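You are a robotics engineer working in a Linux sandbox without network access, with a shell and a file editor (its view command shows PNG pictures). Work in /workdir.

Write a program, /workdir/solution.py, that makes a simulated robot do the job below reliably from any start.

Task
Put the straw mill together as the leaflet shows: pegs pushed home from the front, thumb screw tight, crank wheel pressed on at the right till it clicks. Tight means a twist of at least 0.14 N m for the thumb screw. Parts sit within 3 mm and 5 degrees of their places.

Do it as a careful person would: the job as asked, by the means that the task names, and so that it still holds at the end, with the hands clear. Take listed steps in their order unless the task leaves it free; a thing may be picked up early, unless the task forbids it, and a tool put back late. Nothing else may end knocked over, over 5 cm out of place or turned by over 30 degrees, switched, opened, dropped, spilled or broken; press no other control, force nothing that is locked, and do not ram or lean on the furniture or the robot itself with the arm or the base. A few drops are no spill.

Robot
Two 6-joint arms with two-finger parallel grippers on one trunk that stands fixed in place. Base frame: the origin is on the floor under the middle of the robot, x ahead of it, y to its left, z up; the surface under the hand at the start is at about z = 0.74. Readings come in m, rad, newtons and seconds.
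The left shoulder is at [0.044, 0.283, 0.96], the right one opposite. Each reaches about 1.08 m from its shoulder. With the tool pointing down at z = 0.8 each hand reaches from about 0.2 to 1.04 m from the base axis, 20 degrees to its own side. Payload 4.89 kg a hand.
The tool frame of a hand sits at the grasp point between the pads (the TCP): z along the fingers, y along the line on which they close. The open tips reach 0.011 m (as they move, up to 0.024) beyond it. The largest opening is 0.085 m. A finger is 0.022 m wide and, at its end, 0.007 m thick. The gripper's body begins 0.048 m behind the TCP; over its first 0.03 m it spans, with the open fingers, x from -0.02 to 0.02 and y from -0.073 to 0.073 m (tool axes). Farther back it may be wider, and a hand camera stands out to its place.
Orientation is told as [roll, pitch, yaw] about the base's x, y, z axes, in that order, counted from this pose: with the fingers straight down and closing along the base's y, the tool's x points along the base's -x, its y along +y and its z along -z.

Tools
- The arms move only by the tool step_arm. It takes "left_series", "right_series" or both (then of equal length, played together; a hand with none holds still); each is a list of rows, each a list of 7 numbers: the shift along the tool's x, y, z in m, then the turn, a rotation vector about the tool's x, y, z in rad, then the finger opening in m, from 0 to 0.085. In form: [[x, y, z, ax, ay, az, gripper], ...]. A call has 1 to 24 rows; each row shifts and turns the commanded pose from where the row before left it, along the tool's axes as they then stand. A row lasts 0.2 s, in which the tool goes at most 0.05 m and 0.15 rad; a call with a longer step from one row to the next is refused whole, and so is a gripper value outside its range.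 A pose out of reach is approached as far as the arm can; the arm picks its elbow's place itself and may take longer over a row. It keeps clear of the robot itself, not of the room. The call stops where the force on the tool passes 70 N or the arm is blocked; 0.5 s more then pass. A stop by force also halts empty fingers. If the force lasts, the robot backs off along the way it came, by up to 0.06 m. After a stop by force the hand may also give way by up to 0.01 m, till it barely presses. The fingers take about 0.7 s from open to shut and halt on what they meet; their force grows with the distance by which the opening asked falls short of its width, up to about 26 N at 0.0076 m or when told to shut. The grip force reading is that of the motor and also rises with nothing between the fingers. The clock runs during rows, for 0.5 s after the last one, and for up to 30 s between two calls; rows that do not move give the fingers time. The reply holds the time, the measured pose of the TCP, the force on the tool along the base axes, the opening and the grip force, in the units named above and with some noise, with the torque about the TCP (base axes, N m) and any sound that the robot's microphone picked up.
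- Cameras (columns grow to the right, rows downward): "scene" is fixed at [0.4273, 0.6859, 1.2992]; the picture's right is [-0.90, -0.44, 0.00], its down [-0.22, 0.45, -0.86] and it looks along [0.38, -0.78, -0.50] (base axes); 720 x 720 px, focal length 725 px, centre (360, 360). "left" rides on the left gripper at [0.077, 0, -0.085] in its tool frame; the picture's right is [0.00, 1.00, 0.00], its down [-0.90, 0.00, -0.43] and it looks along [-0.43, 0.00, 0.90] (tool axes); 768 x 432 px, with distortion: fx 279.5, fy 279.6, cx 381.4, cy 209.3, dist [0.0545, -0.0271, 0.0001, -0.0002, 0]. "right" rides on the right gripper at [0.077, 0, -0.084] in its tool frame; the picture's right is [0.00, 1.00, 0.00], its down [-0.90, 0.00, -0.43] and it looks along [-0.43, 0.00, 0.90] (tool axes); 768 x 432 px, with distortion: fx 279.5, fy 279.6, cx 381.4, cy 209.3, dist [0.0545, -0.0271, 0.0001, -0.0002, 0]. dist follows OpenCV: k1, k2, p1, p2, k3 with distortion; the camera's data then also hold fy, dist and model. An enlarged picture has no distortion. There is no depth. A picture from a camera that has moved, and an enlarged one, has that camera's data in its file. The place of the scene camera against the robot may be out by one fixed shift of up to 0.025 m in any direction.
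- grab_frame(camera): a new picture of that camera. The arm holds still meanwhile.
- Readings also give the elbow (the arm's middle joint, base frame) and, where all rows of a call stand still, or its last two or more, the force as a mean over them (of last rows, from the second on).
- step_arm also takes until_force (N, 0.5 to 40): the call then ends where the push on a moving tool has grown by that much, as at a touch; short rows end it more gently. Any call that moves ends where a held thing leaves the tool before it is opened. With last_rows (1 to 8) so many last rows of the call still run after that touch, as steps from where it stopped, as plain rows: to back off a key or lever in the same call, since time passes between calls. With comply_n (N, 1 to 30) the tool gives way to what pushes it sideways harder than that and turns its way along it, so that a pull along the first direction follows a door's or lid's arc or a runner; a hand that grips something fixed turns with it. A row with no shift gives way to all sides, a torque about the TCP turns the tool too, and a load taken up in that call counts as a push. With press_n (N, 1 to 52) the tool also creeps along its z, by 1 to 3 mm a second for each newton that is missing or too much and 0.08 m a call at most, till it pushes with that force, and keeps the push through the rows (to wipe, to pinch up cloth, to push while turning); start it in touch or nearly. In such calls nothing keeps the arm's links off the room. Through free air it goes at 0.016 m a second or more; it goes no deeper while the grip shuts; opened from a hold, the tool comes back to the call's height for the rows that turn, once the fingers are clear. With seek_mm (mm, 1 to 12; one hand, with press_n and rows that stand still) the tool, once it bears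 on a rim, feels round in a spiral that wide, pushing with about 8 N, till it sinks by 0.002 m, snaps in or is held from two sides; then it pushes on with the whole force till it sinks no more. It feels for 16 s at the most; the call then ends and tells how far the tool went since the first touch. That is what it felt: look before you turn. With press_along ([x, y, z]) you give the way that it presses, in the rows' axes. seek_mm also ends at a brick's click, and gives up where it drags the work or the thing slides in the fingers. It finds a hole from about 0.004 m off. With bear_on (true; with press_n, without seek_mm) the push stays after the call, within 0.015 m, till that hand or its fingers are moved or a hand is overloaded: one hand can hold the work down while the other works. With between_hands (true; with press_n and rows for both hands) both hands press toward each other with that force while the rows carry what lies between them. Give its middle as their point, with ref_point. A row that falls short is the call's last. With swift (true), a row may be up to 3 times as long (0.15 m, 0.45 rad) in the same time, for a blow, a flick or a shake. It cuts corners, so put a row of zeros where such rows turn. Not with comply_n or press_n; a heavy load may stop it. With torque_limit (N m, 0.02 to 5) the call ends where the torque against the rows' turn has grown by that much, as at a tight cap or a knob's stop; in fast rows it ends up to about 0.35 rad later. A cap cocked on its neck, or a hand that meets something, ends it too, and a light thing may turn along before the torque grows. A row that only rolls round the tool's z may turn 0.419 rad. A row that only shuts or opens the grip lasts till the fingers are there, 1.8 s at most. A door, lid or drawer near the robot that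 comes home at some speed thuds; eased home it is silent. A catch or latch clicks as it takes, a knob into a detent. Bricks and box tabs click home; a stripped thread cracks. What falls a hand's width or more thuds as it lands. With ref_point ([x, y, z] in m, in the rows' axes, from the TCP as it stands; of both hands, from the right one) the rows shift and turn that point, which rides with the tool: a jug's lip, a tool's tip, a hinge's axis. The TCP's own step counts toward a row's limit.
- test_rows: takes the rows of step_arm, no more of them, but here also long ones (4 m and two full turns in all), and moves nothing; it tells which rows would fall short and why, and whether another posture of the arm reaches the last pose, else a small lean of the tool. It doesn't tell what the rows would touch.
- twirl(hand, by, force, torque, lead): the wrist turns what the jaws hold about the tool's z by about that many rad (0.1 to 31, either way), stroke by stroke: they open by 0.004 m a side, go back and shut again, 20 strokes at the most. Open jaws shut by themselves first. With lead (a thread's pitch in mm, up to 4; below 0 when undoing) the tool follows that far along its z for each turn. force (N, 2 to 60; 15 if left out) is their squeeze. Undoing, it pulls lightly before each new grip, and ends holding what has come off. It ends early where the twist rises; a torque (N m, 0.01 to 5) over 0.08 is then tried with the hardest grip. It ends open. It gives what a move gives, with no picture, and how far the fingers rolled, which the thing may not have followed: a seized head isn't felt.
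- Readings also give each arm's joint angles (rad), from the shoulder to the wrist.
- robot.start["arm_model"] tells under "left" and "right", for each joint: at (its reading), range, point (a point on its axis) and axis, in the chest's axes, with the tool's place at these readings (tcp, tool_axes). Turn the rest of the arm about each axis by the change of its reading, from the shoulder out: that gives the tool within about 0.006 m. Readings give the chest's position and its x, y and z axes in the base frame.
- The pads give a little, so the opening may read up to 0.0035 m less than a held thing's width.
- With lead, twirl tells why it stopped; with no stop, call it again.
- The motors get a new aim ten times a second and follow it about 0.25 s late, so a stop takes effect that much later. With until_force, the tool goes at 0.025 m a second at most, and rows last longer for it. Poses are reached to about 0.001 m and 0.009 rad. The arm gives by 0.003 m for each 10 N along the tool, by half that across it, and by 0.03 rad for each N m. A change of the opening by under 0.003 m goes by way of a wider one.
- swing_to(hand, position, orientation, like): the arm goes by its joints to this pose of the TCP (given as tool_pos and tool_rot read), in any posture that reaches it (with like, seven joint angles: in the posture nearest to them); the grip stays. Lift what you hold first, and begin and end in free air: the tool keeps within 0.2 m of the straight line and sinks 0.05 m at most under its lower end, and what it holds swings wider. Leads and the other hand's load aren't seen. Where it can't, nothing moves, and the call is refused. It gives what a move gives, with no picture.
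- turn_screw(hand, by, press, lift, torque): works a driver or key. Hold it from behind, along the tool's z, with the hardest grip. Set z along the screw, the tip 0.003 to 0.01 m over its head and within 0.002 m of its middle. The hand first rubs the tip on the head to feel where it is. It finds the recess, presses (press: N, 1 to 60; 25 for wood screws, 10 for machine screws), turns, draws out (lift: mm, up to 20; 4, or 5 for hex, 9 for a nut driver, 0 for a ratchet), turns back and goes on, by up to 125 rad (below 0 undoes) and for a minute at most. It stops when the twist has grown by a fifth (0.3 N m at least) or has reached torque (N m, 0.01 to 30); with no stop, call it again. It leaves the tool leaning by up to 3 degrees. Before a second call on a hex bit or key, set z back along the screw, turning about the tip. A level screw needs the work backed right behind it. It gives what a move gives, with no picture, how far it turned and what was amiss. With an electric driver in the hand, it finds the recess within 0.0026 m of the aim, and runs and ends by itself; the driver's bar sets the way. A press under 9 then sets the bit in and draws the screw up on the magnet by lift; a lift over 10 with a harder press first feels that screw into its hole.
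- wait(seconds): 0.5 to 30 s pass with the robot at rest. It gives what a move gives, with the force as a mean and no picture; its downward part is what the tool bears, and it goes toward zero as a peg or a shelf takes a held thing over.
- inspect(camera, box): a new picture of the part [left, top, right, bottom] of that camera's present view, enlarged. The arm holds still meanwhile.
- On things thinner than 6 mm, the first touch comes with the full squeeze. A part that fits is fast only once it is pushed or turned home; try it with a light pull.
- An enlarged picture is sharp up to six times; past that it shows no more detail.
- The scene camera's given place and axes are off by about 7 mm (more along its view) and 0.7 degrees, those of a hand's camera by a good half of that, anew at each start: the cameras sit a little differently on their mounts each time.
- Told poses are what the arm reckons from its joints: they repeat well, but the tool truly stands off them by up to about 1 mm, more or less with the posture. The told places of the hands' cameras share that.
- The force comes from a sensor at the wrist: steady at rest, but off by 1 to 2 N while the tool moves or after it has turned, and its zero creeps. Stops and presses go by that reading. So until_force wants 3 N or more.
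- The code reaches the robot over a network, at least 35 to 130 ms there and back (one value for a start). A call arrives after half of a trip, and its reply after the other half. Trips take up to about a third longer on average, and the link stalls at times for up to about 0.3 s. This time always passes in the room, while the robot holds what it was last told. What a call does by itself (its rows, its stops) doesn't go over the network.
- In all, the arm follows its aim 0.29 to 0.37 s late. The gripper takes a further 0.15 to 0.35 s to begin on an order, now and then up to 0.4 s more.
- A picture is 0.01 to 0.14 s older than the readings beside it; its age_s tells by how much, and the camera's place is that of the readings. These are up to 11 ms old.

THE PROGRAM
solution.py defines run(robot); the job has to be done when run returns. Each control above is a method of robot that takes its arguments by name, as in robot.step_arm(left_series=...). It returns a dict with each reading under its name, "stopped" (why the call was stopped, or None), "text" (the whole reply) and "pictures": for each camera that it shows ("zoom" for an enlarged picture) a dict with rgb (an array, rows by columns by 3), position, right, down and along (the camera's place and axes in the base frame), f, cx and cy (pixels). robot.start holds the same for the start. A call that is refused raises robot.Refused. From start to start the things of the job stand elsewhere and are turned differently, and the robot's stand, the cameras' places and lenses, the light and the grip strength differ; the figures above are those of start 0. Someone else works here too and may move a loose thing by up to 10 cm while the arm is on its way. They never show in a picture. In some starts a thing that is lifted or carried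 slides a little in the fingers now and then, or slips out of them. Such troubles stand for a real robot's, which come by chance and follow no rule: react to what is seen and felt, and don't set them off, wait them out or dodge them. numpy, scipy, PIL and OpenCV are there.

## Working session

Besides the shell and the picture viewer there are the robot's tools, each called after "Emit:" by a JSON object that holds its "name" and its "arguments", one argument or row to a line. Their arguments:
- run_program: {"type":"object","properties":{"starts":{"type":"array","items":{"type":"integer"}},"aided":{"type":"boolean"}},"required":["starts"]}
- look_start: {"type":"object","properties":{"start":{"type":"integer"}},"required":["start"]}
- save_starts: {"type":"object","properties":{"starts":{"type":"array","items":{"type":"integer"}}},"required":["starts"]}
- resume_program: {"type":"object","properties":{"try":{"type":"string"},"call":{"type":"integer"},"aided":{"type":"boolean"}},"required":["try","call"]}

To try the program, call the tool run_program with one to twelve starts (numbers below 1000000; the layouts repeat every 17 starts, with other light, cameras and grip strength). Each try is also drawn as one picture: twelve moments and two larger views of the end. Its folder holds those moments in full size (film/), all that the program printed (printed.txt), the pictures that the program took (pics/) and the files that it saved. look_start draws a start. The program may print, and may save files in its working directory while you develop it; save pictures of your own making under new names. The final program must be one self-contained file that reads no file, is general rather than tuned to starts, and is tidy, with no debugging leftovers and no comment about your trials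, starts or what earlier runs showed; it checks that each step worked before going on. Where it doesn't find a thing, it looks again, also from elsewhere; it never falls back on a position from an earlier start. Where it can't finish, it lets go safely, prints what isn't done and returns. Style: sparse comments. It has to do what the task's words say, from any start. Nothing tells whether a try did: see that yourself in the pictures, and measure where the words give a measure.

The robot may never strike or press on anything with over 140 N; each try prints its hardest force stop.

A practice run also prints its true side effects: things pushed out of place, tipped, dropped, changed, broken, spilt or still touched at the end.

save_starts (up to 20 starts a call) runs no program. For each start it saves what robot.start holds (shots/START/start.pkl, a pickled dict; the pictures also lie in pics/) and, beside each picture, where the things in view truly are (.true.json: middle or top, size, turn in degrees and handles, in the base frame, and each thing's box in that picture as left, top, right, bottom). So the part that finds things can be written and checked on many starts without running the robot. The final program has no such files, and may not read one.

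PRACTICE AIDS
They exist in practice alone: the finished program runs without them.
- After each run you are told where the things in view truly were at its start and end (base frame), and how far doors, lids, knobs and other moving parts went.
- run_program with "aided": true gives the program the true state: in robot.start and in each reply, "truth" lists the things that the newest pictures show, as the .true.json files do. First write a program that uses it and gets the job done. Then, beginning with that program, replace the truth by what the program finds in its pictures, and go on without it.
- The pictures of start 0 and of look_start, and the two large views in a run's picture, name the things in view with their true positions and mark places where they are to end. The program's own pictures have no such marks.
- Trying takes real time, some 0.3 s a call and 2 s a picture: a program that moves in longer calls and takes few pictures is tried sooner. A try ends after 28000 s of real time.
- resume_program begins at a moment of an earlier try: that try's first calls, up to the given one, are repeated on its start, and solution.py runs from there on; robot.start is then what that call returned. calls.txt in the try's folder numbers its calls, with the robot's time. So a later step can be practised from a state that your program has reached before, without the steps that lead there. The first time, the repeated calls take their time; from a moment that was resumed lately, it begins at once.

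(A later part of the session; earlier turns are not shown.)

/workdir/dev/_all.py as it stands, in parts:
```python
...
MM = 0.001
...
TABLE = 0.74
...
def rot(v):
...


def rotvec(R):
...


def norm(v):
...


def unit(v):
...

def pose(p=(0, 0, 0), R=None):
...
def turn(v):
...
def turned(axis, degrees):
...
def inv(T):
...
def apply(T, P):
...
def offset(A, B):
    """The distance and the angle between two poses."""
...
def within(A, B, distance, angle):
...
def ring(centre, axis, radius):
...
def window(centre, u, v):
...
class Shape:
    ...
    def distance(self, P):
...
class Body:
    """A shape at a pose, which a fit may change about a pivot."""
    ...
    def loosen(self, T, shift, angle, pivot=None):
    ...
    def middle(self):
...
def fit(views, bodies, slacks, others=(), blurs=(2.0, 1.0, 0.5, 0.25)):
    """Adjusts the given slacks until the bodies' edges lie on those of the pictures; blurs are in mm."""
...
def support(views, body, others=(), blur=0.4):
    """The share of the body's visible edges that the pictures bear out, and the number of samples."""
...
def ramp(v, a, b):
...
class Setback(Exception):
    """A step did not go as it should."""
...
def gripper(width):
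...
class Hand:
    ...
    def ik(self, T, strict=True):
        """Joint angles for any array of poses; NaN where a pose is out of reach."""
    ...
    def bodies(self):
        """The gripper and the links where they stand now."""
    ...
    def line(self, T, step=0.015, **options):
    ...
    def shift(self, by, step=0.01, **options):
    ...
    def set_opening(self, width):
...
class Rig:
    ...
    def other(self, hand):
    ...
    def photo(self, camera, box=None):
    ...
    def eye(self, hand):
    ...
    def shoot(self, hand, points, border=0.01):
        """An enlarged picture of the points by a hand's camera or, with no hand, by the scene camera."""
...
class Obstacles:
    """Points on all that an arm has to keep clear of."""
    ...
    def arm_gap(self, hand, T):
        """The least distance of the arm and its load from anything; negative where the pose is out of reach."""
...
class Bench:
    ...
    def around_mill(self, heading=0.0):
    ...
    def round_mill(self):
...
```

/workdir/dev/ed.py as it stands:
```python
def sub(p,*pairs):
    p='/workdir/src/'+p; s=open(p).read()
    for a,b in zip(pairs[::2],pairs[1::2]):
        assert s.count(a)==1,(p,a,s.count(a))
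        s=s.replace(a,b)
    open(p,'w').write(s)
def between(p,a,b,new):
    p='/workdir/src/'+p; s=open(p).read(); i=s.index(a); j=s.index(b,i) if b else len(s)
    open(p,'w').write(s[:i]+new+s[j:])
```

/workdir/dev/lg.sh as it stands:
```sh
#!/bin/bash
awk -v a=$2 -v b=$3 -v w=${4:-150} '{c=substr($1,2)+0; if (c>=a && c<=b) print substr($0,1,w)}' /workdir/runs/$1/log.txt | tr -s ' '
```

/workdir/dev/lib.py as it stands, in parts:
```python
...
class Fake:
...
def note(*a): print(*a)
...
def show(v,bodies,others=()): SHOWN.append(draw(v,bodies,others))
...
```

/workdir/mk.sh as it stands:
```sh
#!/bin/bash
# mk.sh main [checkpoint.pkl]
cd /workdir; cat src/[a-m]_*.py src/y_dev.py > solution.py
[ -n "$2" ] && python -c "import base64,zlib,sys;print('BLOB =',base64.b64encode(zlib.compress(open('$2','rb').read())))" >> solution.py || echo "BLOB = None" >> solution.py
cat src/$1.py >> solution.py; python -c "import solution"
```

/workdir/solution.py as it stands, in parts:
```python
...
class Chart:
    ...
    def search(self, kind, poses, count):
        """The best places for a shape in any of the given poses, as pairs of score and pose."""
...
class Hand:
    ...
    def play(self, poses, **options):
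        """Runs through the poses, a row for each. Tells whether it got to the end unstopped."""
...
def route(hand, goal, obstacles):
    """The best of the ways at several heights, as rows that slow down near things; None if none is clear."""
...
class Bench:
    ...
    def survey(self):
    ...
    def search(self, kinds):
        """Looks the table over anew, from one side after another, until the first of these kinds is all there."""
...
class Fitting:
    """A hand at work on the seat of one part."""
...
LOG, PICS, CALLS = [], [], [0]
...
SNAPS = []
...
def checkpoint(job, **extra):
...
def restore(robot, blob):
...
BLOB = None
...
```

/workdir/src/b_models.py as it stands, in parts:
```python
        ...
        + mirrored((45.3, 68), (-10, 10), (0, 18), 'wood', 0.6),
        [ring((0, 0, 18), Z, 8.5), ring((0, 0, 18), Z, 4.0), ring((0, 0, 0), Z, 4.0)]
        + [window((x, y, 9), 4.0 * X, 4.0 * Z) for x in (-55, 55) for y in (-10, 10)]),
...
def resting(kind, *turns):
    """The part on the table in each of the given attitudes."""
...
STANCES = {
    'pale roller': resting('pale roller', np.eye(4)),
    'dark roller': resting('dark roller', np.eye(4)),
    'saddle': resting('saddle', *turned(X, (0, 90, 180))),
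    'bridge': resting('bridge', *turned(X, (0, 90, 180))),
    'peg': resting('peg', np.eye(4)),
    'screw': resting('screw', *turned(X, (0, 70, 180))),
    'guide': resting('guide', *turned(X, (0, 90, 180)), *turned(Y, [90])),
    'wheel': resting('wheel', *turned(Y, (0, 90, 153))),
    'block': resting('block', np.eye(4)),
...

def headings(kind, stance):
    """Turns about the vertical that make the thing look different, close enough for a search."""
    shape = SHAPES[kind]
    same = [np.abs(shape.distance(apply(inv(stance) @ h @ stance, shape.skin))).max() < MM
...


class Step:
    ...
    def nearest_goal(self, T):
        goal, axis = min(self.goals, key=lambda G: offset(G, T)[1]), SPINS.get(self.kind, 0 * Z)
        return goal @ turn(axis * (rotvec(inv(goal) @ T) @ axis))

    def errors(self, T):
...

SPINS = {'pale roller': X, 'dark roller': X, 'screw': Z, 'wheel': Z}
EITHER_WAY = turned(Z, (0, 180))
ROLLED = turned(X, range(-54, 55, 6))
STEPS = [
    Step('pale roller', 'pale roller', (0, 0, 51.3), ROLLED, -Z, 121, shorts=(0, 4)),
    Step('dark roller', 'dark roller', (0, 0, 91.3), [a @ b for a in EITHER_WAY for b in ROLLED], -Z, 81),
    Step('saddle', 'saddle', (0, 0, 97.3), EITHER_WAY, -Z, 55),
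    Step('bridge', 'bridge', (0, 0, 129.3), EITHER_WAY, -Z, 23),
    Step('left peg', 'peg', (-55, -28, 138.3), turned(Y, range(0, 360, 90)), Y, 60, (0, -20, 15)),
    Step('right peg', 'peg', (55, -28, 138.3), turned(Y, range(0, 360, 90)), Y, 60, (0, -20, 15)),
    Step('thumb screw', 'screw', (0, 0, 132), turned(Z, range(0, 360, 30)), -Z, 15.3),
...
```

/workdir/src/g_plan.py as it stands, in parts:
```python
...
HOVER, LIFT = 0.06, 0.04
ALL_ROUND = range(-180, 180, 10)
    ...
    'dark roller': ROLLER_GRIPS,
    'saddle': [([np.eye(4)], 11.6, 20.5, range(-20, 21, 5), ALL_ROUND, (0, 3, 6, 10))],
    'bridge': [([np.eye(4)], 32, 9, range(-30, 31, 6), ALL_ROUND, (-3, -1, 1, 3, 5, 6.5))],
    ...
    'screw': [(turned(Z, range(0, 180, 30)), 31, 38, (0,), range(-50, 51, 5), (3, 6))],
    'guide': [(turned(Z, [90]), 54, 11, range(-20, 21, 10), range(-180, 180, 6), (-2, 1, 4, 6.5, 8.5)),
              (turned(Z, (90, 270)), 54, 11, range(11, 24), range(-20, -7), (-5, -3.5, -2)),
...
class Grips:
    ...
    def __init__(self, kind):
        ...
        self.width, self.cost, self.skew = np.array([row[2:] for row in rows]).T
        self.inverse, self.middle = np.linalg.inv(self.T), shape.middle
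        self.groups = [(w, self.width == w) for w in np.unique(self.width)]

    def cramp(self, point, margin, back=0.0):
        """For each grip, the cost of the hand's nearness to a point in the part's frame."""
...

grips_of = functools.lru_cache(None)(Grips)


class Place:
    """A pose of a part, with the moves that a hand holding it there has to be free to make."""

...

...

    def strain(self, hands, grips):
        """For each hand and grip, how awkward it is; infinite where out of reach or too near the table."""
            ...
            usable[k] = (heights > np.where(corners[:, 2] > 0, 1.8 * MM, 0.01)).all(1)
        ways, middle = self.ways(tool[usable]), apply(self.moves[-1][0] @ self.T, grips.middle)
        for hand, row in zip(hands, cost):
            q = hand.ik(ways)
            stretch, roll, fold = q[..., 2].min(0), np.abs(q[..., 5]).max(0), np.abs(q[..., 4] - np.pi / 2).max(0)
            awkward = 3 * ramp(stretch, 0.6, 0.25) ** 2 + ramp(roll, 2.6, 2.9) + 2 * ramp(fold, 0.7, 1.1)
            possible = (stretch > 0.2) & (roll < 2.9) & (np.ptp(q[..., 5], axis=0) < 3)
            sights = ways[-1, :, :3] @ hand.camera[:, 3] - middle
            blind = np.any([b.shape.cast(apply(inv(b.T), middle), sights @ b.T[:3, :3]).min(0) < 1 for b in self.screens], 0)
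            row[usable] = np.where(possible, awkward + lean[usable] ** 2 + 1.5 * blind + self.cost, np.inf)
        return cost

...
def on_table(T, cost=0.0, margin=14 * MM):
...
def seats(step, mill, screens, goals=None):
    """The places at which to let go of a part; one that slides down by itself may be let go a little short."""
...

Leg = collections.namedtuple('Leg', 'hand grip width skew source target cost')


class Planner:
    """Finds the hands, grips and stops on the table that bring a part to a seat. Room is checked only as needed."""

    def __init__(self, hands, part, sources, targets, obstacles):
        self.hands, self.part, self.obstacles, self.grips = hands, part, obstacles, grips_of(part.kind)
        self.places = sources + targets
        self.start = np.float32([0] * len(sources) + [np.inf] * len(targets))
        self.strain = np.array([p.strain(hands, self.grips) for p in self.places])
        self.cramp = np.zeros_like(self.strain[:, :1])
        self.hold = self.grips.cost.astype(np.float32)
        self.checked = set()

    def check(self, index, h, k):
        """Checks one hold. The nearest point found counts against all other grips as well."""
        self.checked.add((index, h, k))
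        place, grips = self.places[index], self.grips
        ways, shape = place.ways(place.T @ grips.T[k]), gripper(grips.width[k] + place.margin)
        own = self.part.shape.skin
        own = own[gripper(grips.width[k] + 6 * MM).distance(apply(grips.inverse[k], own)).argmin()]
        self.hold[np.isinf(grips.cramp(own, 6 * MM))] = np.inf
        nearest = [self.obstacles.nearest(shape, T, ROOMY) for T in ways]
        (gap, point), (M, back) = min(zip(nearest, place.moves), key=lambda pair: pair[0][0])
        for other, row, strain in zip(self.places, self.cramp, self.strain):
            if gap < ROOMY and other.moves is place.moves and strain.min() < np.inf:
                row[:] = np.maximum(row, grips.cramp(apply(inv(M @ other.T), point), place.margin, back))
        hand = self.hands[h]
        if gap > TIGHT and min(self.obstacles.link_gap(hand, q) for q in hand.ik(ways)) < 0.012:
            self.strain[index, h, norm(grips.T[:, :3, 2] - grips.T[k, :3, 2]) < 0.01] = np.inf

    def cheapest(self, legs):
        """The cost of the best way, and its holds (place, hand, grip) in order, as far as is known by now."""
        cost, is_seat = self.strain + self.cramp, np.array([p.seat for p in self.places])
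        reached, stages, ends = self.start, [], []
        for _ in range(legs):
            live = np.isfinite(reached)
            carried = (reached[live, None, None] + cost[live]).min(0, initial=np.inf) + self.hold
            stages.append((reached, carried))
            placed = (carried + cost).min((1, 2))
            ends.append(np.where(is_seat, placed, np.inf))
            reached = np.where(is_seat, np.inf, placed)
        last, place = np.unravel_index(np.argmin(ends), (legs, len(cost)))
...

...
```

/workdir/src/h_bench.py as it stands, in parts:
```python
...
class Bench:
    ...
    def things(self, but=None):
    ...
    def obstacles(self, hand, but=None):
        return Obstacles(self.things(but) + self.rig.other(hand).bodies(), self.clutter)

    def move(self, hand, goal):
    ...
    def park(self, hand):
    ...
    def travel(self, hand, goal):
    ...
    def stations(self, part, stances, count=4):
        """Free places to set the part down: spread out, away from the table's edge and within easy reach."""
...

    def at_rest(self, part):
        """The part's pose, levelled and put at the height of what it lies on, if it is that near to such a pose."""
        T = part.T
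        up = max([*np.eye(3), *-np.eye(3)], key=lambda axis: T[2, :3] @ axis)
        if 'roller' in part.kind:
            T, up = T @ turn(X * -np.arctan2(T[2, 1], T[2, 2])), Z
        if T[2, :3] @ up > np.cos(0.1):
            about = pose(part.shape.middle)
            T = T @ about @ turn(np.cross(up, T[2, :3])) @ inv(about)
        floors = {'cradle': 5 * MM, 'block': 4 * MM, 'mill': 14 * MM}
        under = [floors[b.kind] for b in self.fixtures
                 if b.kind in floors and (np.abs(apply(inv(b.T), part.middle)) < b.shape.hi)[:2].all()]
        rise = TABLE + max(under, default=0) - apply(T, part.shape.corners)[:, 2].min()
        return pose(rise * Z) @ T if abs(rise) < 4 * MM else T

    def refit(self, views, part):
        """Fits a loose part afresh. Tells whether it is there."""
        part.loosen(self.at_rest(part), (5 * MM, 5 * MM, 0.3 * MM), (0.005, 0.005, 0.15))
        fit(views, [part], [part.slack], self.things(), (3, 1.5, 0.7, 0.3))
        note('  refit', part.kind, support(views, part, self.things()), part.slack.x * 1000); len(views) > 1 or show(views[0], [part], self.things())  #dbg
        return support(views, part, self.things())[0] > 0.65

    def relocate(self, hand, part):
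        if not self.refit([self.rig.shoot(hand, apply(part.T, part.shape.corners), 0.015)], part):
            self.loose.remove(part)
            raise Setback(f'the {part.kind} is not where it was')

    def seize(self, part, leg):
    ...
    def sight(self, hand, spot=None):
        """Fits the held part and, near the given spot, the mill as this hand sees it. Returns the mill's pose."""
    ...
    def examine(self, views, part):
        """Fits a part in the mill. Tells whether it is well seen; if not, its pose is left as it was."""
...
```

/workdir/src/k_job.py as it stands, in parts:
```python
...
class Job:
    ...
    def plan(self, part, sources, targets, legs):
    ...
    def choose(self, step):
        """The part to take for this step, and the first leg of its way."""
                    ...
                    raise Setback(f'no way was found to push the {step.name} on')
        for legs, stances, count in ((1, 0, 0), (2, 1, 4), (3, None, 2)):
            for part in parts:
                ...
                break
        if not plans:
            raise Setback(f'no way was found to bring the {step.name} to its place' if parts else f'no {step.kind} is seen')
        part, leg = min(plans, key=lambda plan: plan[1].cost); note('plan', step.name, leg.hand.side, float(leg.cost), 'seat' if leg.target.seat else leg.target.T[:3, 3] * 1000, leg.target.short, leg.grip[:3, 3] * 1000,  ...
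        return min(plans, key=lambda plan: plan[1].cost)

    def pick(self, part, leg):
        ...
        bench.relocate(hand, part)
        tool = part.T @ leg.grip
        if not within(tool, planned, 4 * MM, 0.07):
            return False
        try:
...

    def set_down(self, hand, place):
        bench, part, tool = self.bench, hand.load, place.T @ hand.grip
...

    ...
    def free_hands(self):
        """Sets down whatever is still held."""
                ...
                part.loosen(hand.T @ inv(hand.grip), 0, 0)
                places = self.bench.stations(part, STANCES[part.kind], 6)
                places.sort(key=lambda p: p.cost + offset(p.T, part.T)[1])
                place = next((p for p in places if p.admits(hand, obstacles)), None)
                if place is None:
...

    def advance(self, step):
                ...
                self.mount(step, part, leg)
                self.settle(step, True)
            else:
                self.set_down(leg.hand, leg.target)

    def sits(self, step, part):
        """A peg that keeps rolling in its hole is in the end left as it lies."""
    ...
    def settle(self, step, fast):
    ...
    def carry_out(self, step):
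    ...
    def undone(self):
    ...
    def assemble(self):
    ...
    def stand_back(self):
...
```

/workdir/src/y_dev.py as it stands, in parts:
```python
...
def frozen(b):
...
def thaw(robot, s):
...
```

View /workdir/views/a.png

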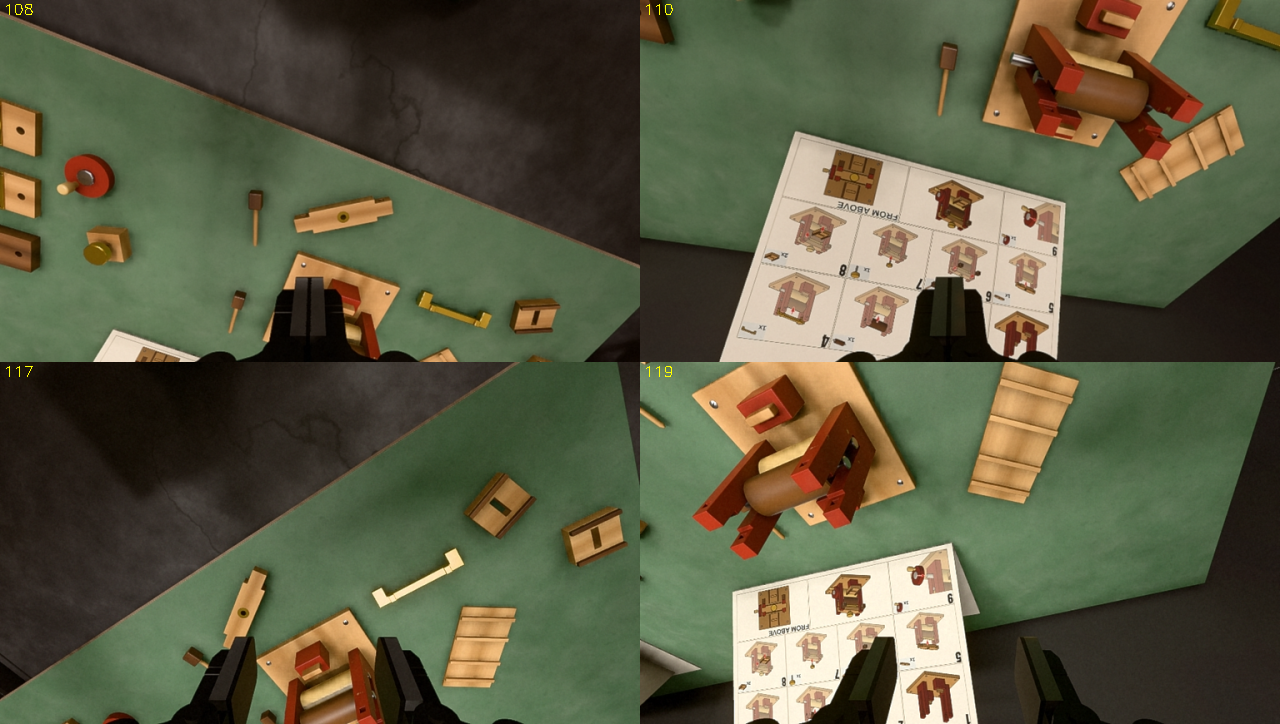

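```bash
cd /workdir/dev && python - <<'E'
from ed import *
between('g_plan.py',"    'saddle': [([np.eye(4)], 11.6","    'guide': [",'''    'saddle': [([np.eye(4)], 11.6, 20.5, range(-24, 25, 6), ALL_ROUND, (0, 3, 6, 10)),
               ([pose(20.5 * MM * Z, rot(X * np.pi / 2))], 10, 0, range(-22, 23, 11), ALL_ROUND, (0, 3, 6))],
    'bridge': [([np.eye(4)], 32, 9, range(-30, 31, 6), ALL_ROUND, (-3, -1, 1, 3, 5, 6.5)),
               ([pose(9 * MM * Z, rot(X * np.pi / 2))], 18, 0, range(-30, 31, 15), ALL_ROUND, (-6, 0, 6))],
    'peg': [([A @ turn(Z * np.pi / 2) for A in turned(Y, (0, 90))], 18, 0, (-20, -17, -14, -11), ALL_ROUND,
             (-1, 1, 3, 5, 6.5))],
    'screw': [(turned(Z, range(0, 180, 30)), 31, 38, (0,), range(-180, 180, 5), (3, 6)),
              (turned(Z, range(0, 180, 30)), 7.6, 10, (0,), range(100, 261, 10), (2, 6))],
''')
between('g_plan.py',"    def strain(self, hands, grips):","        ways, middle = self.ways",'''    def leans(self, grips):
        """For each grip, the tool's angle to the vertical; infinite where it is too flat or too near the table."""
        tool = self.T @ grips.T
        lean = np.arccos(np.clip(-tool[:, 2, 2], -1, 1))
        usable = (lean < np.radians(75)) & (grips.skew == 0) if self.seat else lean < np.radians(61)
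        for width, group in grips.groups:
            k, corners = usable & group, np.vstack([gripper(width + m).corners for m in (0, self.margin)])
            heights = tool[k, 2, :3] @ corners.T + tool[k, 2, 3:] - TABLE
            usable[k] = (heights > np.where(corners[:, 2] > 0, 1.8 * MM, 0.01)).all(1)
        return np.where(usable, lean, np.inf)

    def strain(self, hands, grips):
        """For each hand and grip, how awkward it is; infinite where it is out of reach."""
        tool, cost = self.T @ grips.T, np.full((len(hands), len(grips.T)), np.inf, np.float32)
        lean = self.leans(grips)
        usable = np.isfinite(lean)
''')
sub('g_plan.py',"""            q = hand.ik(ways)
            stretch, roll, fold = q[..., 2].min(0), np.abs(q[..., 5]).max(0), np.abs(q[..., 4] - np.pi / 2).max(0)
            awkward = 3 * ramp(stretch, 0.6, 0.25) ** 2 + ramp(roll, 2.6, 2.9) + 2 * ramp(fold, 0.7, 1.1)
            possible = (stretch > 0.2) & (roll < 2.9) & (np.ptp(q[..., 5], axis=0) < 3)
""","","""np.where(possible, awkward + lean[usable] ** 2 + 1.5 * blind + self.cost, np.inf)""","""awkwardness(hand, ways) + lean[usable] ** 2 + 1.5 * blind + self.cost""",
'''class Place:
''','''def awkwardness(hand, ways):
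    """The cost to the arm of going through the poses along the first axis."""
    q = hand.ik(ways)
    stretch, roll, fold = q[..., 2].min(0), np.abs(q[..., 5]).max(0), np.abs(q[..., 4] - np.pi / 2).max(0)
    cost = 3 * ramp(stretch, 0.6, 0.25) ** 2 + ramp(roll, 2.6, 2.9) + 2 * ramp(fold, 0.7, 1.1)
    return np.where((stretch > 0.2) & (roll < 2.9) & (np.ptp(q[..., 5], axis=0) < 3), cost, np.inf)


class Place:
''','''Leg = collections.namedtuple('Leg', 'hand grip width skew source target cost')
''','''Leg = collections.namedtuple('Leg', 'hand grip width skew source target cost')


class Handover:
    """A stop in the air where the other hand takes the part, by a grip that can set it down the right way up."""
    seat, moves, margin = False, None, 12 * MM
    BACKS = (0, 0.025, HOVER)

    def __init__(self, kind):
        self.grips, self.takers = grips_of(kind), {}
        leans = on_table(pose((TABLE - MM) * Z) @ RESTS[kind]).leans(self.grips)
        self.cost = np.where(self.grips.skew, np.inf, self.grips.cost + leans ** 2)

    def splay(self, givers, takers):
        cosine = self.grips.T[givers, :3, 2] @ self.grips.T[takers, :3, 2].T
        return np.where(np.abs(cosine) < 0.52, 4 * cosine ** 2, np.inf) + self.cost[takers]

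    def strain(self, hands, grips):
        order = np.argsort(self.cost)
        best = order[np.unique(grips.T[order, :3, 2].round(2), axis=0, return_index=True)[1]]
        return np.tile(np.float32(3 + self.splay(slice(None), best).min(1)), (len(hands), 1))

    def match(self, k):
        """Tells whether this grip leaves room for the other hand, and notes the grip for that one."""
        grips = self.grips
        skin = gripper(grips.width[k] + self.margin).skin
        points = np.vstack([apply(grips.T[k], skin - back * Z) for back in self.BACKS])
        cost = self.splay(k, slice(None))
        while cost.min() < np.inf:
            taker = cost.argmin()
            shape, local = gripper(grips.width[taker] + self.margin), apply(grips.inverse[taker], points)
            gaps, back = min(((shape.distance(local + back * Z), back) for back in self.BACKS), key=lambda g: g[0].min())
            cost[grips.cramp(points[gaps.argmin()], self.margin, back) > 0.3] = np.inf
            if cost[taker] < np.inf:
                self.takers[grips.T[k].tobytes()] = taker
                return True
        return False

    def next_leg(self, leg, hand):
        k = self.takers[leg.grip.tobytes()]
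        return Leg(hand, self.grips.T[k], self.grips.width[k], 0, self, None, 0)

    def meeting(self, giver, leg, spots, obstacles):
        """The part's pose above one of the spots that is easiest on both arms, or None."""
        right, left = (giver.grip[:3, 2], leg.grip[:3, 2])[::int(giver.mirror[1])]
        across, up = unit(right - left), -unit(right + left)
        level, found = np.array([np.cross(across, up), across, up]), []
        for spot, rise, yaw, pitch in itertools.product(spots, (0.13, 0.22), np.arange(-1.2, 1.3, 0.3), (0, 0.3, 0.6)):
            R = rot(Z * yaw) @ rot(-Y * pitch) @ level
            T = pose(spot + rise * Z - R @ self.grips.middle, R)
            ways = [(hand, np.array([T @ grip @ pose(-back * Z) for back in self.BACKS]))
                    for hand, grip in ((giver, giver.grip), (leg.hand, leg.grip))]
            found.append((sum(awkwardness(*way) for way in ways) + 4 * rise + abs(yaw) / 2, T, ways))
        for cost, T, ways in sorted(found, key=lambda f: f[0]):
            if cost < np.inf and all(obstacles.arm_gap(hand, tool) > 0.02 for hand, tools in ways for tool in tools):
                return T
        return None
''','''        place, grips = self.places[index], self.grips
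''','''        place, grips = self.places[index], self.grips
        if isinstance(place, Handover):
            self.strain[index, :, k] += 0 if place.match(k) else np.inf
            return
''',"cost, is_seat = self.strain + self.cramp, np.array([p.seat for p in self.places])","cost, final = self.strain + self.cramp, np.array([p.seat or isinstance(p, Handover) for p in self.places])",
"np.where(is_seat, placed, np.inf)","np.where(final, placed, np.inf)","np.where(is_seat, np.inf, placed)","np.where(final, np.inf, placed)")
sub('b_models.py',"resting('saddle', *turned(X, (0, 90, 180)))","resting('saddle', *turned(X, (0, 72, 180)))",
"turned(X, (0, 70, 180))","turned(X, (0, 69, 180, 90))","(0, 90, 153)","(0, 90, 149)",
"""

def headings(""","""RESTS = {kind: stances[kind == 'screw'] for kind, stances in STANCES.items()}


def headings(""")
between('h_bench.py',"    def at_rest(self, part):","    def relocate",'''    def at_rest(self, part):
        """The part's pose as it would lie on what is under it; None if it is too far from any such pose."""
        T, shape = part.T, part.shape
        if 'roller' in part.kind:
            T = T @ turn(X * -np.arctan2(T[2, 1], T[2, 2]))
        spins = turned(Z, range(360) if part.kind in SPINS else (0, 180)) + turned(Y, (90, 180, 270)) * (part.kind == 'peg')
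        up = max(((stance @ S)[2, :3] for stance in STANCES[part.kind] for S in spins), key=lambda up: up @ T[2, :3])
        level = T @ pose(shape.middle) @ turn(np.cross(up, T[2, :3])) @ pose(-shape.middle)
        floors = {'cradle': 5 * MM, 'block': 4 * MM, 'mill': 14 * MM}
        under = [floors[b.kind] for b in self.fixtures
                 if b.kind in floors and (np.abs(apply(inv(b.T), part.middle)) < b.shape.hi)[:2].all()]
        level[2, 3] += TABLE + max(under, default=0) - apply(level, shape.corners)[:, 2].min()
        return level if norm(apply(level - T, shape.corners)).max() < 4.5 * MM else None

    def refit(self, views, part):
        """Fits a loose part afresh. Tells whether it is there."""
        level = self.at_rest(part)
        if level is None:
            part.loosen(part.T, MM, 0.02)
        else:
            part.loosen(level, (5 * MM, 5 * MM, 0.3 * MM), (0.005, 0.005, 0.15))
        fit(views, [part], [part.slack], self.things(), (3, 1.5, 0.7, 0.3))
        note('  refit', part.kind, support(views, part, self.things()), level is None and 'FREE' or '', part.slack.x * 1000); len(views) > 1 or show(views[0], [part], self.things())  #dbg
        return support(views, part, self.things())[0] > 0.65

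''')
sub('h_bench.py',"""        return Obstacles(self.things(but) + self.rig.other(hand).bodies(), self.clutter)
""","""        other = self.rig.other(hand)
        held = [Body(other.load.kind, other.T @ inv(other.grip))] if other.load else []
        return Obstacles(self.things(but) + other.bodies() + held, self.clutter)
""","""        self.loose.remove(part)
        hand.load, hand.grip""","""        self.loose = [b for b in self.loose if b is not part]
        hand.load, hand.grip""")
between('k_job.py',"        for legs, stances, count in","        if not plans:",'''        for legs, count in ((1, 0), (2, 4), (3, 2)):
            for part in parts:
                level = bench.at_rest(part)
                T = part.loosen(part.T if level is None else level, 0, 0).T
                targets = seats(step, bench.mill.T, screens) + bench.stations(part, [RESTS[part.kind]], count)
                if T[2, 2] < 0.5 and 'roller' not in part.kind and part.kind != 'peg':
                    lying = [] if level is None else resting(part.kind, pose(R=T[:3, :3]))
                    targets += [Handover(part.kind)] + bench.stations(part, lying, count // 2)
                leg = self.plan(part, [on_table(T), on_table(T, 0.7, 7 * MM)], targets, legs)
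                plans += [(part, leg)] if leg else []
            if any(leg.cost < 6 * legs for _, leg in plans):
                break
''')
sub('k_job.py',"'seat' if leg.target.seat else leg.target.T[:3, 3] * 1000, leg.target.short,","'seat' if leg.target.seat else 'HANDOVER' if isinstance(leg.target, Handover) else leg.target.T[:3, 3] * 1000, getattr(leg.target, 'short', ''),")
between('k_job.py',"        tool = part.T @ leg.grip\n        if not within","    def set_down",'''        if not within(part.T @ leg.grip, planned, 4 * MM, 0.07):
            return False
        self.close_in(part, leg)
        hand.shift(LIFT * Z)
        return True

    def close_in(self, part, leg):
        hand, tool = leg.hand, part.T @ leg.grip
        try:
            hand.line(tool @ pose(-0.035 * Z), 0.01)
            if not hand.line(tool, 4 * MM, until_force=6):
                raise Setback(f'the fingers met something on the way to the {part.kind}')
            self.bench.seize(part, leg)
        except Setback:
            hand.line(tool @ pose(-HOVER * Z))
            raise

    def hand_over(self, part, leg):
        bench, giver, taker, handover = self.bench, leg.hand, self.rig.other(leg.hand), leg.target
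        leg = handover.next_leg(leg, taker)
        bench.sight(giver)
        spots = [place.T[:3, 3] for place in bench.stations(part, [np.eye(4)], 3)[::12]]
        T = handover.meeting(giver, leg, spots, Obstacles(bench.things(), bench.clutter))
        if T is None:
            raise Setback(f'there is no room to pass the {part.kind} from hand to hand')
        bench.travel(giver, T @ giver.grip)
        bench.sight(giver)
        taker.set_opening(leg.width + handover.margin)
        bench.move(taker, part.T @ leg.grip @ pose(-HOVER * Z))
        bench.examine([self.rig.shoot(taker, apply(part.T, part.shape.corners))], part)
        self.close_in(part, leg)
        giver.load = None
        giver.set_opening(giver.width + handover.margin)
        giver.line(giver.aim @ pose(-HOVER * Z), 0.01)
        bench.park(giver)
        bench.sight(taker)
        self.free_hands()

''')
sub('k_job.py',"""                places = self.bench.stations(part, STANCES[part.kind], 6)
                places.sort(key=lambda p: p.cost + offset(p.T, part.T)[1])
""","""                others = [stance @ A for stance in STANCES[part.kind] for A in EITHER_WAY]
                places = [place for stances in ([RESTS[part.kind]], others, resting(part.kind, pose(R=part.T[:3, :3])))
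                          for place in sorted(self.bench.stations(part, stances, 6),
                                              key=lambda p: p.cost + offset(p.T, part.T)[1])]
""")
E
cat > p5.py <<'E'
from lib import *
import lib
lib.note=lambda *a:None
rng=np.random.default_rng(int(sys.argv[2]))
for i,st in enumerate(STEPS):
  if st.name not in sys.argv[3].split(','): continue
  for n,S in enumerate(STANCES[st.kind][1:]):
    job=thaw(Fake(None),pickle.load(open(sys.argv[1],'rb'))); b=job.bench; M=b.mill.T
    for s in STEPS[:i]:
        b.loose.remove([q for q in b.loose if q.kind==s.kind][0]); b.mounted[s]=Body(s.kind,M@(pose(-.0077*Z) if s.kind=='screw' else np.eye(4))@s.goals[0])
    parts=[q for q in b.loose if q.kind==st.kind]; part=parts[0]
    for q in parts[1:]: b.loose.remove(q); b.fixtures.append(q)
    part.loosen(pose(np.r_[part.middle[:2],TABLE],rot(Z*rng.uniform(0,6.3)))@S,0,0)
    t=time.time(); txt=''
    try:
        for k in range(5):
            part,leg=job.choose(st); p=part.T@leg.grip
            txt+=f" {leg.hand.side[0]}{leg.cost:.1f} {np.degrees(np.arccos(-p[2,2]*.99999)):.0f} w{leg.width*1000:.0f}{'k'*bool(leg.skew)}"
            if isinstance(leg.target,Handover):
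                g=leg.hand; g.grip=leg.grip; l2=leg.target.next_leg(leg,job.rig.other(g))
                T=leg.target.meeting(g,l2,[p.T[:3,3] for p in b.stations(part,[np.eye(4)],3)[::12]],Obstacles(b.things(part),b.clutter))
                txt+=f" HO {(leg.grip[:3,3]*1000).round()} {(l2.grip[:3,3]*1000).round()} w{l2.width*1000:.0f} phi{np.degrees(np.arccos(leg.grip[:3,2]@l2.grip[:3,2])):.0f} {None if T is None else T[:3,3]}"; break
            part.loosen(leg.target.T,0,0)
            if leg.target.seat: break
    except Setback: txt+=' ----'
    print(st.name,n+1,txt,f'{time.time()-t:.0f}s',flush=True)
E
python p5.py cks/4.pkl 0 "saddle,bridge,thumb screw,front guide,crank wheel"
```

```text
saddle 1  r4.3 21 w10 HO [ 4. 21. 20.] [-29.   0.  34.] w12 phi93 [0.75 0.09 0.86] 1s
saddle 2  l6.2 0 w12 HO [-0.  0. -1.] [-42.   0.  31.] w12 phi120 [ 0.79 -0.33  0.88] 1s
bridge 1  r3.6 0 w18 HO [-0. 18.  9.] [-34.   0.  29.] w32 phi90 [0.75 0.09 0.86] 1s
bridge 2  l6.2 50 w32 HO [-20.   0.  -8.] [ 6.  0. 30.] w32 phi100 [ 0.79 -0.33  0.87] 2s
thumb screw 1  r2.6 37 w31 1s
thumb screw 2  r4.7 0 w8 HO [ 0.  0. -8.] [ 0. 17. 41.] w31 phi100 [ 0.73 -0.3   0.88] 1s
thumb screw 3  r3.0 50 w31 1s
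front guide 1  l1.8 48 w54 1s
front guide 2  l5.1 24 w54 HO [-0. -6. -4.] [ -0. -38.  24.] w54 phi102 [0.73 0.21 0.87] 1s
front guide 3  l3.6 0 w60 HO [-21.   0.   8.] [ 0.  0. 24.] w54 phi90 [0.73 0.21 0.86] 0s
crank wheel 1  r1.4 20 w56 4s
crank wheel 2  r5.1 35 w56 HO [-9.  5.  4.] [ 0.  0. 23.] w56 phi120 [ 0.73 -0.36  0.86] 3s
```

```bash
cd /workdir/dev && python - <<'E'
from ed import *
sub('k_job.py',"""                self.settle(step, True)
            else:
""","""                self.settle(step, True)
            elif isinstance(leg.target, Handover):
                self.hand_over(part, leg)
            else:
""")
E
cd ..; cat > src/probe9.py <<'E'

def run(robot):
    job = restore(robot, BLOB) if BLOB else Job(robot)
    rng = np.random.default_rng(int(abs(robot.start['right_tool_pos'][1]) * 1e4) + SEED)
    todo = list(DROPS)
    pick = Job.pick
    def dropping(self, part, leg):
        ok = pick(self, part, leg)
        step = job.undone()[0]
        if ok and step.name in todo and not isinstance(leg.target, Handover):
            todo.remove(step.name)
            hand, b = leg.hand, job.bench
            if TILT:
                hand.shift(0.05 * Z)
                for _ in range(100):
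                    T = hand.aim @ turn(unit(rng.normal(size=3) * [1, 1, 0]) * rng.uniform(0.7, 1.3))
                    if b.obstacles(hand).arm_gap(hand, T) > 0.012 and route(hand, T, b.obstacles(hand)):
                        b.move(hand, T); break
            else:
                b.park(job.rig.other(hand))
                goal = Fitting(b, hand, step, leg.target).tool(step.standoff) if leg.target.seat else pose(LIFT * Z) @ leg.target.T @ hand.grip
                rows = route(hand, goal, b.obstacles(hand))
                hand.play(rows[:int(len(rows) * rng.uniform(*SHARE)) + 1])
            hand.load, job.rig.dropped_at = None, hand.T[:3, 3]
            hand.set_opening(hand.width + 0.02)
            note('DROP', part.kind, hand.T[:3, 3] * 1000)
            raise Setback('dropped for the test')
        return ok
    Job.pick = dropping
    try:
        if not BLOB:
            job.bench.survey()
        elif job.extra.get('troubled'):
            job.free_hands()
            job.bench.search([s.kind for s in job.undone()])
        job.assemble()
    except Setback as e:
        note('GIVEN UP', e); print(e)
    finally:
        checkpoint(job)
        pickle.dump((robot.start, PICS, SNAPS), open('survey.pkl', 'wb'))
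    job.stand_back()
    note('END', [s.name for s in job.undone()], time.process_time())
E
./mk.sh probe9 runs/020_start21/ck102.pkl; echo "SEED, TILT, SHARE, DROPS = 0, True, (0,1), ['bridge','thumb screw','back guide','front guide','crank wheel']" >> solution.py
```

```text
(no output)
```

Emit:
{"name": "resume_program", "arguments": {
  "try": "020_start21",
  "call": 102
}}

```text
start 21: the program ran to its end; ended at 742 s after 255 calls; force stops 0; side effects: none; picture: runs/021_start21/film.png
truly, at the start (base frame, m): long pale roller middle [0.935, 0.153, 0.765], turned 62.0 degrees; short dark roller middle [1.006, 0.117, 0.765], turned 52.0 degrees; brass saddle middle [0.798, 0.093, 0.753], turned -36.0 degrees; beech bridge middle [0.721, -0.126, 0.749], turned 123.0 degrees; locking peg middle [0.772, -0.238, 0.749], turned -75.0 degrees; straw guide middle [0.773, 0.236, 0.75], turned 25.0 degrees; locking peg middle [0.945, -0.223, 0.749], turned -88.0 degrees; straw guide middle [0.878, 0.329, 0.75], turned -2.0 degrees; thumb screw middle [0.883, -0.425, 0.766], turned -165.0 degrees; crank wheel middle [0.791, -0.463, 0.76], turned -41.0 degrees
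truly, at the end (base frame, m): long pale roller middle [0.889, -0.09, 0.792], turned 0.0 degrees; short dark roller middle [0.891, -0.081, 0.832], turned 0.0 degrees; brass saddle middle [0.89, -0.08, 0.85], turned 90.0 degrees; beech bridge middle [0.89, -0.08, 0.878], turned -90.0 degrees; locking peg middle [0.88, -0.026, 0.878], turned -90.0 degrees; straw guide middle [0.773, 0.236, 0.75], turned 25.0 degrees; locking peg middle [0.88, -0.135, 0.878], turned -90.0 degrees; straw guide middle [0.878, 0.329, 0.75], turned -2.0 degrees; thumb screw middle [0.942, -0.503, 0.762], turned -102.0 degrees; crank wheel middle [0.791, -0.463, 0.76], turned -41.0 degrees
saddle: the fingers did not close on the saddle as they should
bridge: dropped for the test
thumb screw: dropped for the test
the thumb screw could not be put in
```

```bash
cd /workdir; dev/lg.sh 021_start21 119 400 150 | grep -vE "refit (wheel|peg|guide)|sight peg|aim|entered| in \[" | head -90
```

```text
[119] refit bridge (0.95 1392) [-0.2 -0.3 -1.3 1. -3.1 -0.9]
[119] refit screw (0.96 469) [-0.9 0.3 -0.6 0.4 -2.7 93.4]
[119] found saddle 1.19 [808.8 108.4 747.8]
[119] search 0 []
[119] plan saddle right 4.28 HANDOVER [-0. 21.3 20.5] 10.00 0.00
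[123] refit saddle (0.81 227) [ 0.1 -0.6 -0.3 5. -0.3 -2.8]
[126] closed 10.00 32.40 [ 0.1 -0.6 0. ] [-0.7 0.3 0.2]
[128] sight saddle (0.95 171) [0.1 1. 0.5] [ 0.3 -3.7 -3.2]
[130] sight saddle (0.97 167) [-1.1 0.7 0.4] [ 1.6 -0.9 -2.3]
[133] examine saddle 1.00 209 [-169.8 -138.2 124.5] [-0.3 -2.2 -0.5]
[136] closed 21.60 33.50 [-0.6 -0.5 0.8] [ 0.5 -0. 0.5]
[138] SETBACK the fingers did not close on the saddle as they should
[142] down [ 0.4 0.3 -0.6] [-0.2 0.4 0.5]
[145] refit saddle (0.95 236) [-0.1 -0.8 -0.5 -0.1 2.8 -2. ]
[162] refit bridge (0.95 1457) [-0.1 0.1 -1.1 2.4 -3.7 0.5]
[162] refit screw (0.95 505) [ 0.2 0. -0.5 0.5 -1. 25. ]
[162] refit saddle (0.89 1188) [ 0.3 0.5 -1.7 -5.6 4. -0. ]
[162] search 0 []
[162] plan saddle right 4.28 HANDOVER [-0. 21.3 20.5] 10.00 0.00
[166] refit saddle (0.96 298) [ 0.1 -0.2 -0.5 0.3 3.1 0.3]
[169] closed 10.00 32.90 [-0.7 -0.2 0.7] [ 0.4 -0.2 0.8]
[171] sight saddle (0.94 170) [0.3 0.9 0.7] [ 0.3 0.7 -4.3]
[173] sight saddle (0.97 172) [-0.1 -0.3 0.4] [-1. -2.2 -3.5]
[176] examine saddle 1.00 202 [-169.8 -139.3 123. ] [ 0. -0.8 0.1]
[179] closed 12.00 33.40 [-2.9 0.9 0.5] [-0.6 0.3 0.3]
[183] sight saddle (1.00 154) [ 0.4 -0.6 0.4] [ 3.2 -1.8 3.7]
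[187] down [ 0. -0.7 1. ] [-0.2 0.1 0.2]
[190] refit saddle (1.00 238) [ 0.4 0.1 -0.3 1.7 -4.2 5.4]
[190] plan saddle right 3.00 seat 0.00 [ 8.3 0. 43.3] 11.60 0.00
[194] refit saddle (1.00 243) [ 0.3 -1. -0. -3.4 6.7 -1.6]
[197] closed 12.00 32.70 [-0.4 0.2 0.9] [-0.3 -1. 0.7]
[199] sight saddle (1.00 168) [ 0.1 -0.3 0.3] [-2.7 -0.2 -5.1]
[202] sight saddle (0.98 170) (0.94 297) [-0.2 -0.9 0.7] [-1.8 -6.4 1. ] mill (0.95 806) (0.96 414) [-0.1 0. 0.4]
[205] sight saddle (0.96 169) (0.95 300) [0. 0.3 0.3] [-1.8 0.1 -1. ] mill (0.93 714) (0.98 432) [-0.5 0.1 0.1]
[212] examine saddle 0.97 369 [-0.3 -0.2 97.3] [ 0.4 -0. 0.1]
[212] plan bridge right 1.00 seat 0.00 [ 6.9 0. 28. ] 32.00 0.00
[215] refit bridge (1.00 222) [-0.1 -0.5 -0.5 0.3 0.5 2.1]
[218] closed 32.00 32.30 [ 0.3 -0.4 0.8] [ 0.1 -0.4 -0. ]
[222] DROP bridge [ 716.6 -119.9 857.1]
[222] SETBACK dropped for the test
[239] refit screw (0.95 507) [-0.1 0. -0.7 -0.3 -1.1 35.6]
[239] found bridge 1.28 [765.7 -75.3 747.5]
[239] search 0 []
[239] plan bridge right 2.78 seat 0.00 [23.1 0. 28.3] 32.00 0.00
[243] refit bridge (0.80 220) [ 0.2 -1. -0.3 0.2 0.1 -0.7]
[246] closed 32.00 32.50 [ 0.7 -0.3 0.6] [ 0.1 0.6 -0.3]
[248] slid? 0.77 0.78
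[248] sight bridge (0.77 175) [-0.3 0.4 -0. ] [-1.8 -1.5 2.6]
[252] sight bridge (0.77 188) (0.92 306) [1.3 0.7 1.2] [ 1.3 3.2 -2.1] mill (0.94 326) (0.97 425) [-0.3 0. 0.2]
[255] sight bridge (0.78 188) (0.95 304) [-0.4 0. -0.4] [-1.1 0.3 -1.1] mill (0.92 358) (0.96 448) [-0.2 -0.3 0.4]
[262] examine bridge 0.82 460 [ 0.2 -0.5 129.3] [-0.2 0.1 0.2]
[262] plan left peg right 0.62 seat 0.00 [ -0. -17. 17.7] 18.00 0.00
[268] closed 17.90 31.80 [-0.4 -0.1 0.1] [0.3 0.4 0.2]
[283] examine peg 0.96 197 [-54.6 -28.1 137.3] [ 0.8 -0.5 0. ]
[283] plan right peg right 0.60 seat 0.00 [ -0. -17. 17.7] 18.00 0.00
[289] closed 17.90 33.10 [-0.3 0.1 0.2] [ 0.2 -0.1 0.1]
[304] examine peg 0.95 199 [ 54.9 -27.9 137.1] [ 0.9 0.3 -0.1]
[304] plan thumb screw right 0.76 seat 0.00 [ 1.5 -2.6 55.1] 31.00 0.00
[307] refit screw (0.90 173) [-0. -0.1 -0.1 1.1 0.5 -3.8]
[310] closed 31.60 33.20 [-0.2 0.4 0.7] [-0. -0.7 0.1]
[314] DROP screw [ 884.3 -427.4 888.6]
[314] SETBACK dropped for the test
[331] found screw 1.26 [ 942.1 -502.4 760.7]
[331] search 0 []
[331] plan thumb screw right 4.81 HANDOVER [ 0. 0. -8.3] 7.60 0.00
[335] refit screw (0.93 209) [ 0.2 -0.5 -0. 2. 1.6 171.3]
[335] plan thumb screw right 4.82 HANDOVER [ 0. 0. -8.3] 7.60 0.00
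[338] refit screw (0.93 211) [ -0.3 0.1 -0. 1.2 2.4 -147.6]
[338] plan thumb screw right 4.81 HANDOVER [ 0. 0. -8.3] 7.60 0.00
[341] refit screw (0.94 210) [ -0. 0.1 -0. 1.5 1.7 161.4]
[341] plan thumb screw right 4.81 HANDOVER [ 0. 0. -8.3] 7.60 0.00
[344] refit screw (0.92 210) [ 0.1 -0.2 -0. 0.8 1.9 147.4]
[344] plan thumb screw right 4.81 HANDOVER [ 0. 0. -8.3] 7.60 0.00
[347] refit screw (0.92 210) [ 0.2 0.2 -0. 0.3 2.5 137.4]
[347] plan thumb screw right 4.81 HANDOVER [ 0. 0. -8.3] 7.60 0.00
[350] refit screw (0.94 211) [ -0.1 -0.1 -0. 1.9 1.3 -150.9]
[350] plan thumb screw right 4.81 HANDOVER [ 0. 0. -8.3] 7.60 0.00
[353] refit screw (0.91 212) [ -0. -0. -0. 0.7 2.3 124.4]
[353] plan thumb screw right 4.81 HANDOVER [ 0. 0. -8.3] 7.60 0.00
[356] refit screw (0.90 210) [ 0.3 0.1 -0. 0.8 2. 153. ]
[356] GIVEN UP the thumb screw could not be put in
[357] END ['thumb screw', 'back guide', 'front guide', 'crank wheel'] 53.22
```

```bash
cd /workdir/runs/021_start21; python -c "
import cv2,numpy as np
ims=[cv2.resize(cv2.imread(f'o{n}h.jpg'),(560,315)) for n in (215,243,133,335)]
cv2.imwrite('/workdir/views/a.png',np.vstack([np.hstack(ims[:2]),np.hstack(ims[2:])]))"
```

```text
(no output)
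```

View /workdir/views/a.png

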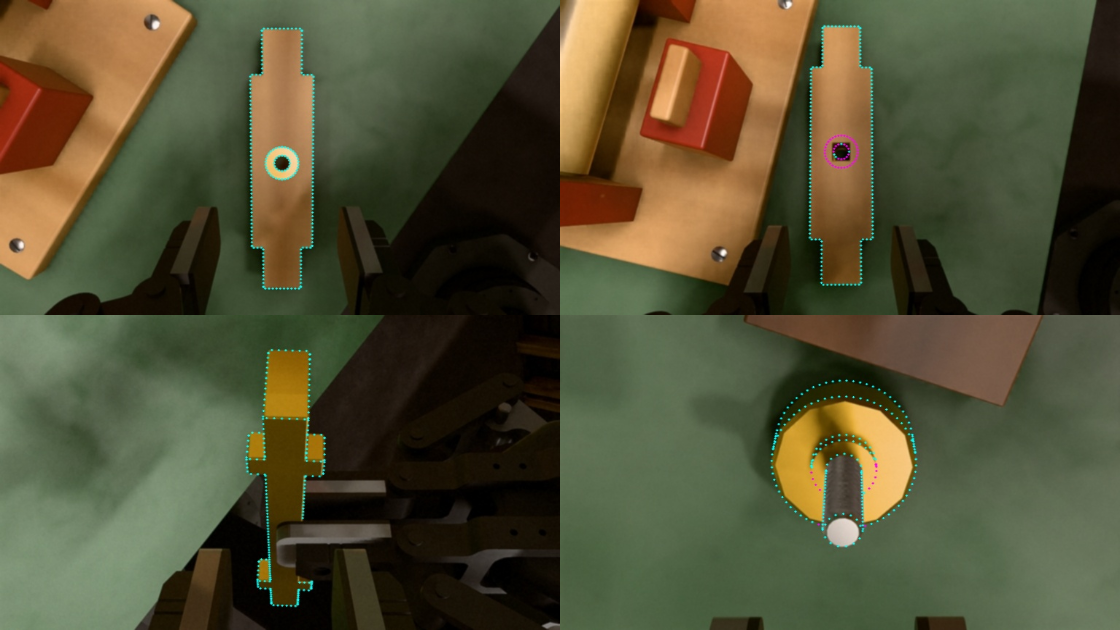

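```bash
cd /workdir/dev && python - <<'E'
from ed import *
sub('b_models.py',"ring((0, 0, 18), Z, 4.0), ring((0, 0, 0), Z, 4.0)]","ring((0, 0, 18), Z, 4.0), window((0, 0, 0), 4.5 * X, 4.5 * Y)]",
"""        goal, axis = min(self.goals, key=lambda G: offset(G, T)[1]), SPINS.get(self.kind, 0 * Z)
        return goal @ turn(axis * (rotvec(inv(goal) @ T) @ axis))
""","""        return spun(self.kind, min(self.goals, key=lambda G: offset(G, T)[1]), T)
""","SPINS = {'pale roller': X, 'dark roller': X, 'screw': Z, 'wheel': Z}\n","",
"""

def headings(""","""SPINS = {'pale roller': X, 'dark roller': X, 'screw': Z, 'wheel': Z}


def spun(kind, T, like):
    \"\"\"The pose of a round part, turned about its own axis to go with the other pose.\"\"\"
    axis = SPINS.get(kind, 0 * Z)
    return T @ turn(axis * (rotvec(inv(T) @ like) @ axis))


def headings(""")
sub('h_bench.py',"""        fit(views, [part], [part.slack], self.things(), (3, 1.5, 0.7, 0.3))
        note('  refit'""","""        before = part.T
        fit(views, [part], [part.slack], self.things(), (3, 1.5, 0.7, 0.3))
        note('  refit'""","""        return support(views, part, self.things())[0] > 0.65
""","""        part.loosen(part.T if part.kind == 'wheel' else spun(part.kind, part.T, before), 0, 0)
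        if part.kind == 'bridge':
            self.tell_top(views, part)
        return support(views, part, self.things())[0] > 0.65

    def tell_top(self, views, bridge):
        \"\"\"Only the nut shows which way up the bridge lies.\"\"\"
        flipped = Body('bridge', bridge.T @ pose(2 * bridge.shape.middle, rot(X * np.pi)))
        (a, n), (b, m) = (support(views, body, self.things(bridge), 0.25) for body in (bridge, flipped))
        note('  top', (a - 0.6) * n, (b - 0.6) * m)  #dbg
        if (b - 0.6) * m > (a - 0.6) * n + 4:
            bridge.loosen(flipped.T, 0, 0)
""")
sub('g_plan.py',"""        own = self.part.shape.skin
        own = own[gripper(grips.width[k] + 6 * MM).distance(apply(grips.inverse[k], own)).argmin()]
        self.hold[np.isinf(grips.cramp(own, 6 * MM))] = np.inf
""","""        self.hold[grips.fouled(k)] = np.inf
""","""

grips_of = ""","""
    def fouled(self, k):
        \"\"\"The grips that the part itself is in the way of, judged by its point nearest to the hand in grip k.\"\"\"
        gaps = gripper(self.width[k] + 6 * MM).distance(apply(self.inverse[k], self.skin))
        return np.isinf(self.cramp(self.skin[gaps.argmin()], 6 * MM))


grips_of = ""","self.inverse, self.middle = np.linalg.inv(self.T), shape.middle","self.inverse, self.middle, self.skin = np.linalg.inv(self.T), shape.middle, shape.skin",
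"cost[grips.cramp(points[gaps.argmin()], self.margin, back) > 0.3] = np.inf","cost[grips.fouled(taker) | (grips.cramp(points[gaps.argmin()], self.margin, back) > 0.3)] = np.inf",
"self.hands, self.part, self.obstacles, self.grips = hands, part, obstacles, grips_of(part.kind)","self.hands, self.obstacles, self.grips = hands, obstacles, grips_of(part.kind)")
E
cd ..; grep -n "RESTS =" -B3 -A4 src/b_models.py
```

```text
79-    'wheel': resting('wheel', *turned(Y, (0, 90, 149))),
80-    'block': resting('block', np.eye(4)),
81-}
82:RESTS = {kind: stances[kind == 'screw'] for kind, stances in STANCES.items()}
83-SPINS = {'pale roller': X, 'dark roller': X, 'screw': Z, 'wheel': Z}
84-
85-
86-def spun(kind, T, like):
```

```bash
cd /workdir; cat > src/probe10.py <<'E'

def run(robot):
    job = Job(robot); b = job.bench
    rng = np.random.default_rng(int(robot.start['pictures']['scene']['rgb'].sum()) % 100000)
    TRUTH = []
    try:
        b.survey()
        k = int(rng.integers(0, 9))
        for step in STEPS[:k]: job.carry_out(step)
        for step in STEPS[k:k + 3]:
            for _ in range(4):
                part, leg = job.choose(step)
                if not job.pick(part, leg): continue
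                if leg.target.seat: break
                job.set_down(leg.hand, leg.target)
            hand = leg.hand
            rows = route(hand, Fitting(b, hand, step, leg.target).tool(step.standoff), b.obstacles(hand))
            near = [i for i, T in enumerate(rows) if np.abs(apply(inv(b.mill.T), T[:3, 3])[:2]).max() < 0.13] or [len(rows) - 1]
            hand.play(rows[:rng.choice(near) + 1])
            held = (hand.T @ inv(hand.grip)).tolist()
            hand.load, job.rig.dropped_at = None, hand.T[:3, 3]
            hand.set_opening(hand.width + 0.02)
            hand.play([hand.aim] * 10)
            note('DROP', part.kind, hand.T[:3, 3] * 1000)
            checkpoint(job, troubled=True, dropped_at=job.rig.dropped_at.tolist())
            n = len(PICS); state = frozen(b)
            b.around_mill(); m = len(PICS); b.round_mill()
            job.rig.photo('scene')
            TRUTH.append((part.kind, held, n, m, len(PICS), state))
    except Setback as e:
        note('GIVEN UP', e); print(e)
    finally:
        pickle.dump((robot.start, PICS, SNAPS), open('survey.pkl', 'wb'))
        pickle.dump(TRUTH, open('drops.pkl', 'wb'))
E
./mk.sh probe10
```

```text
(no output)
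```

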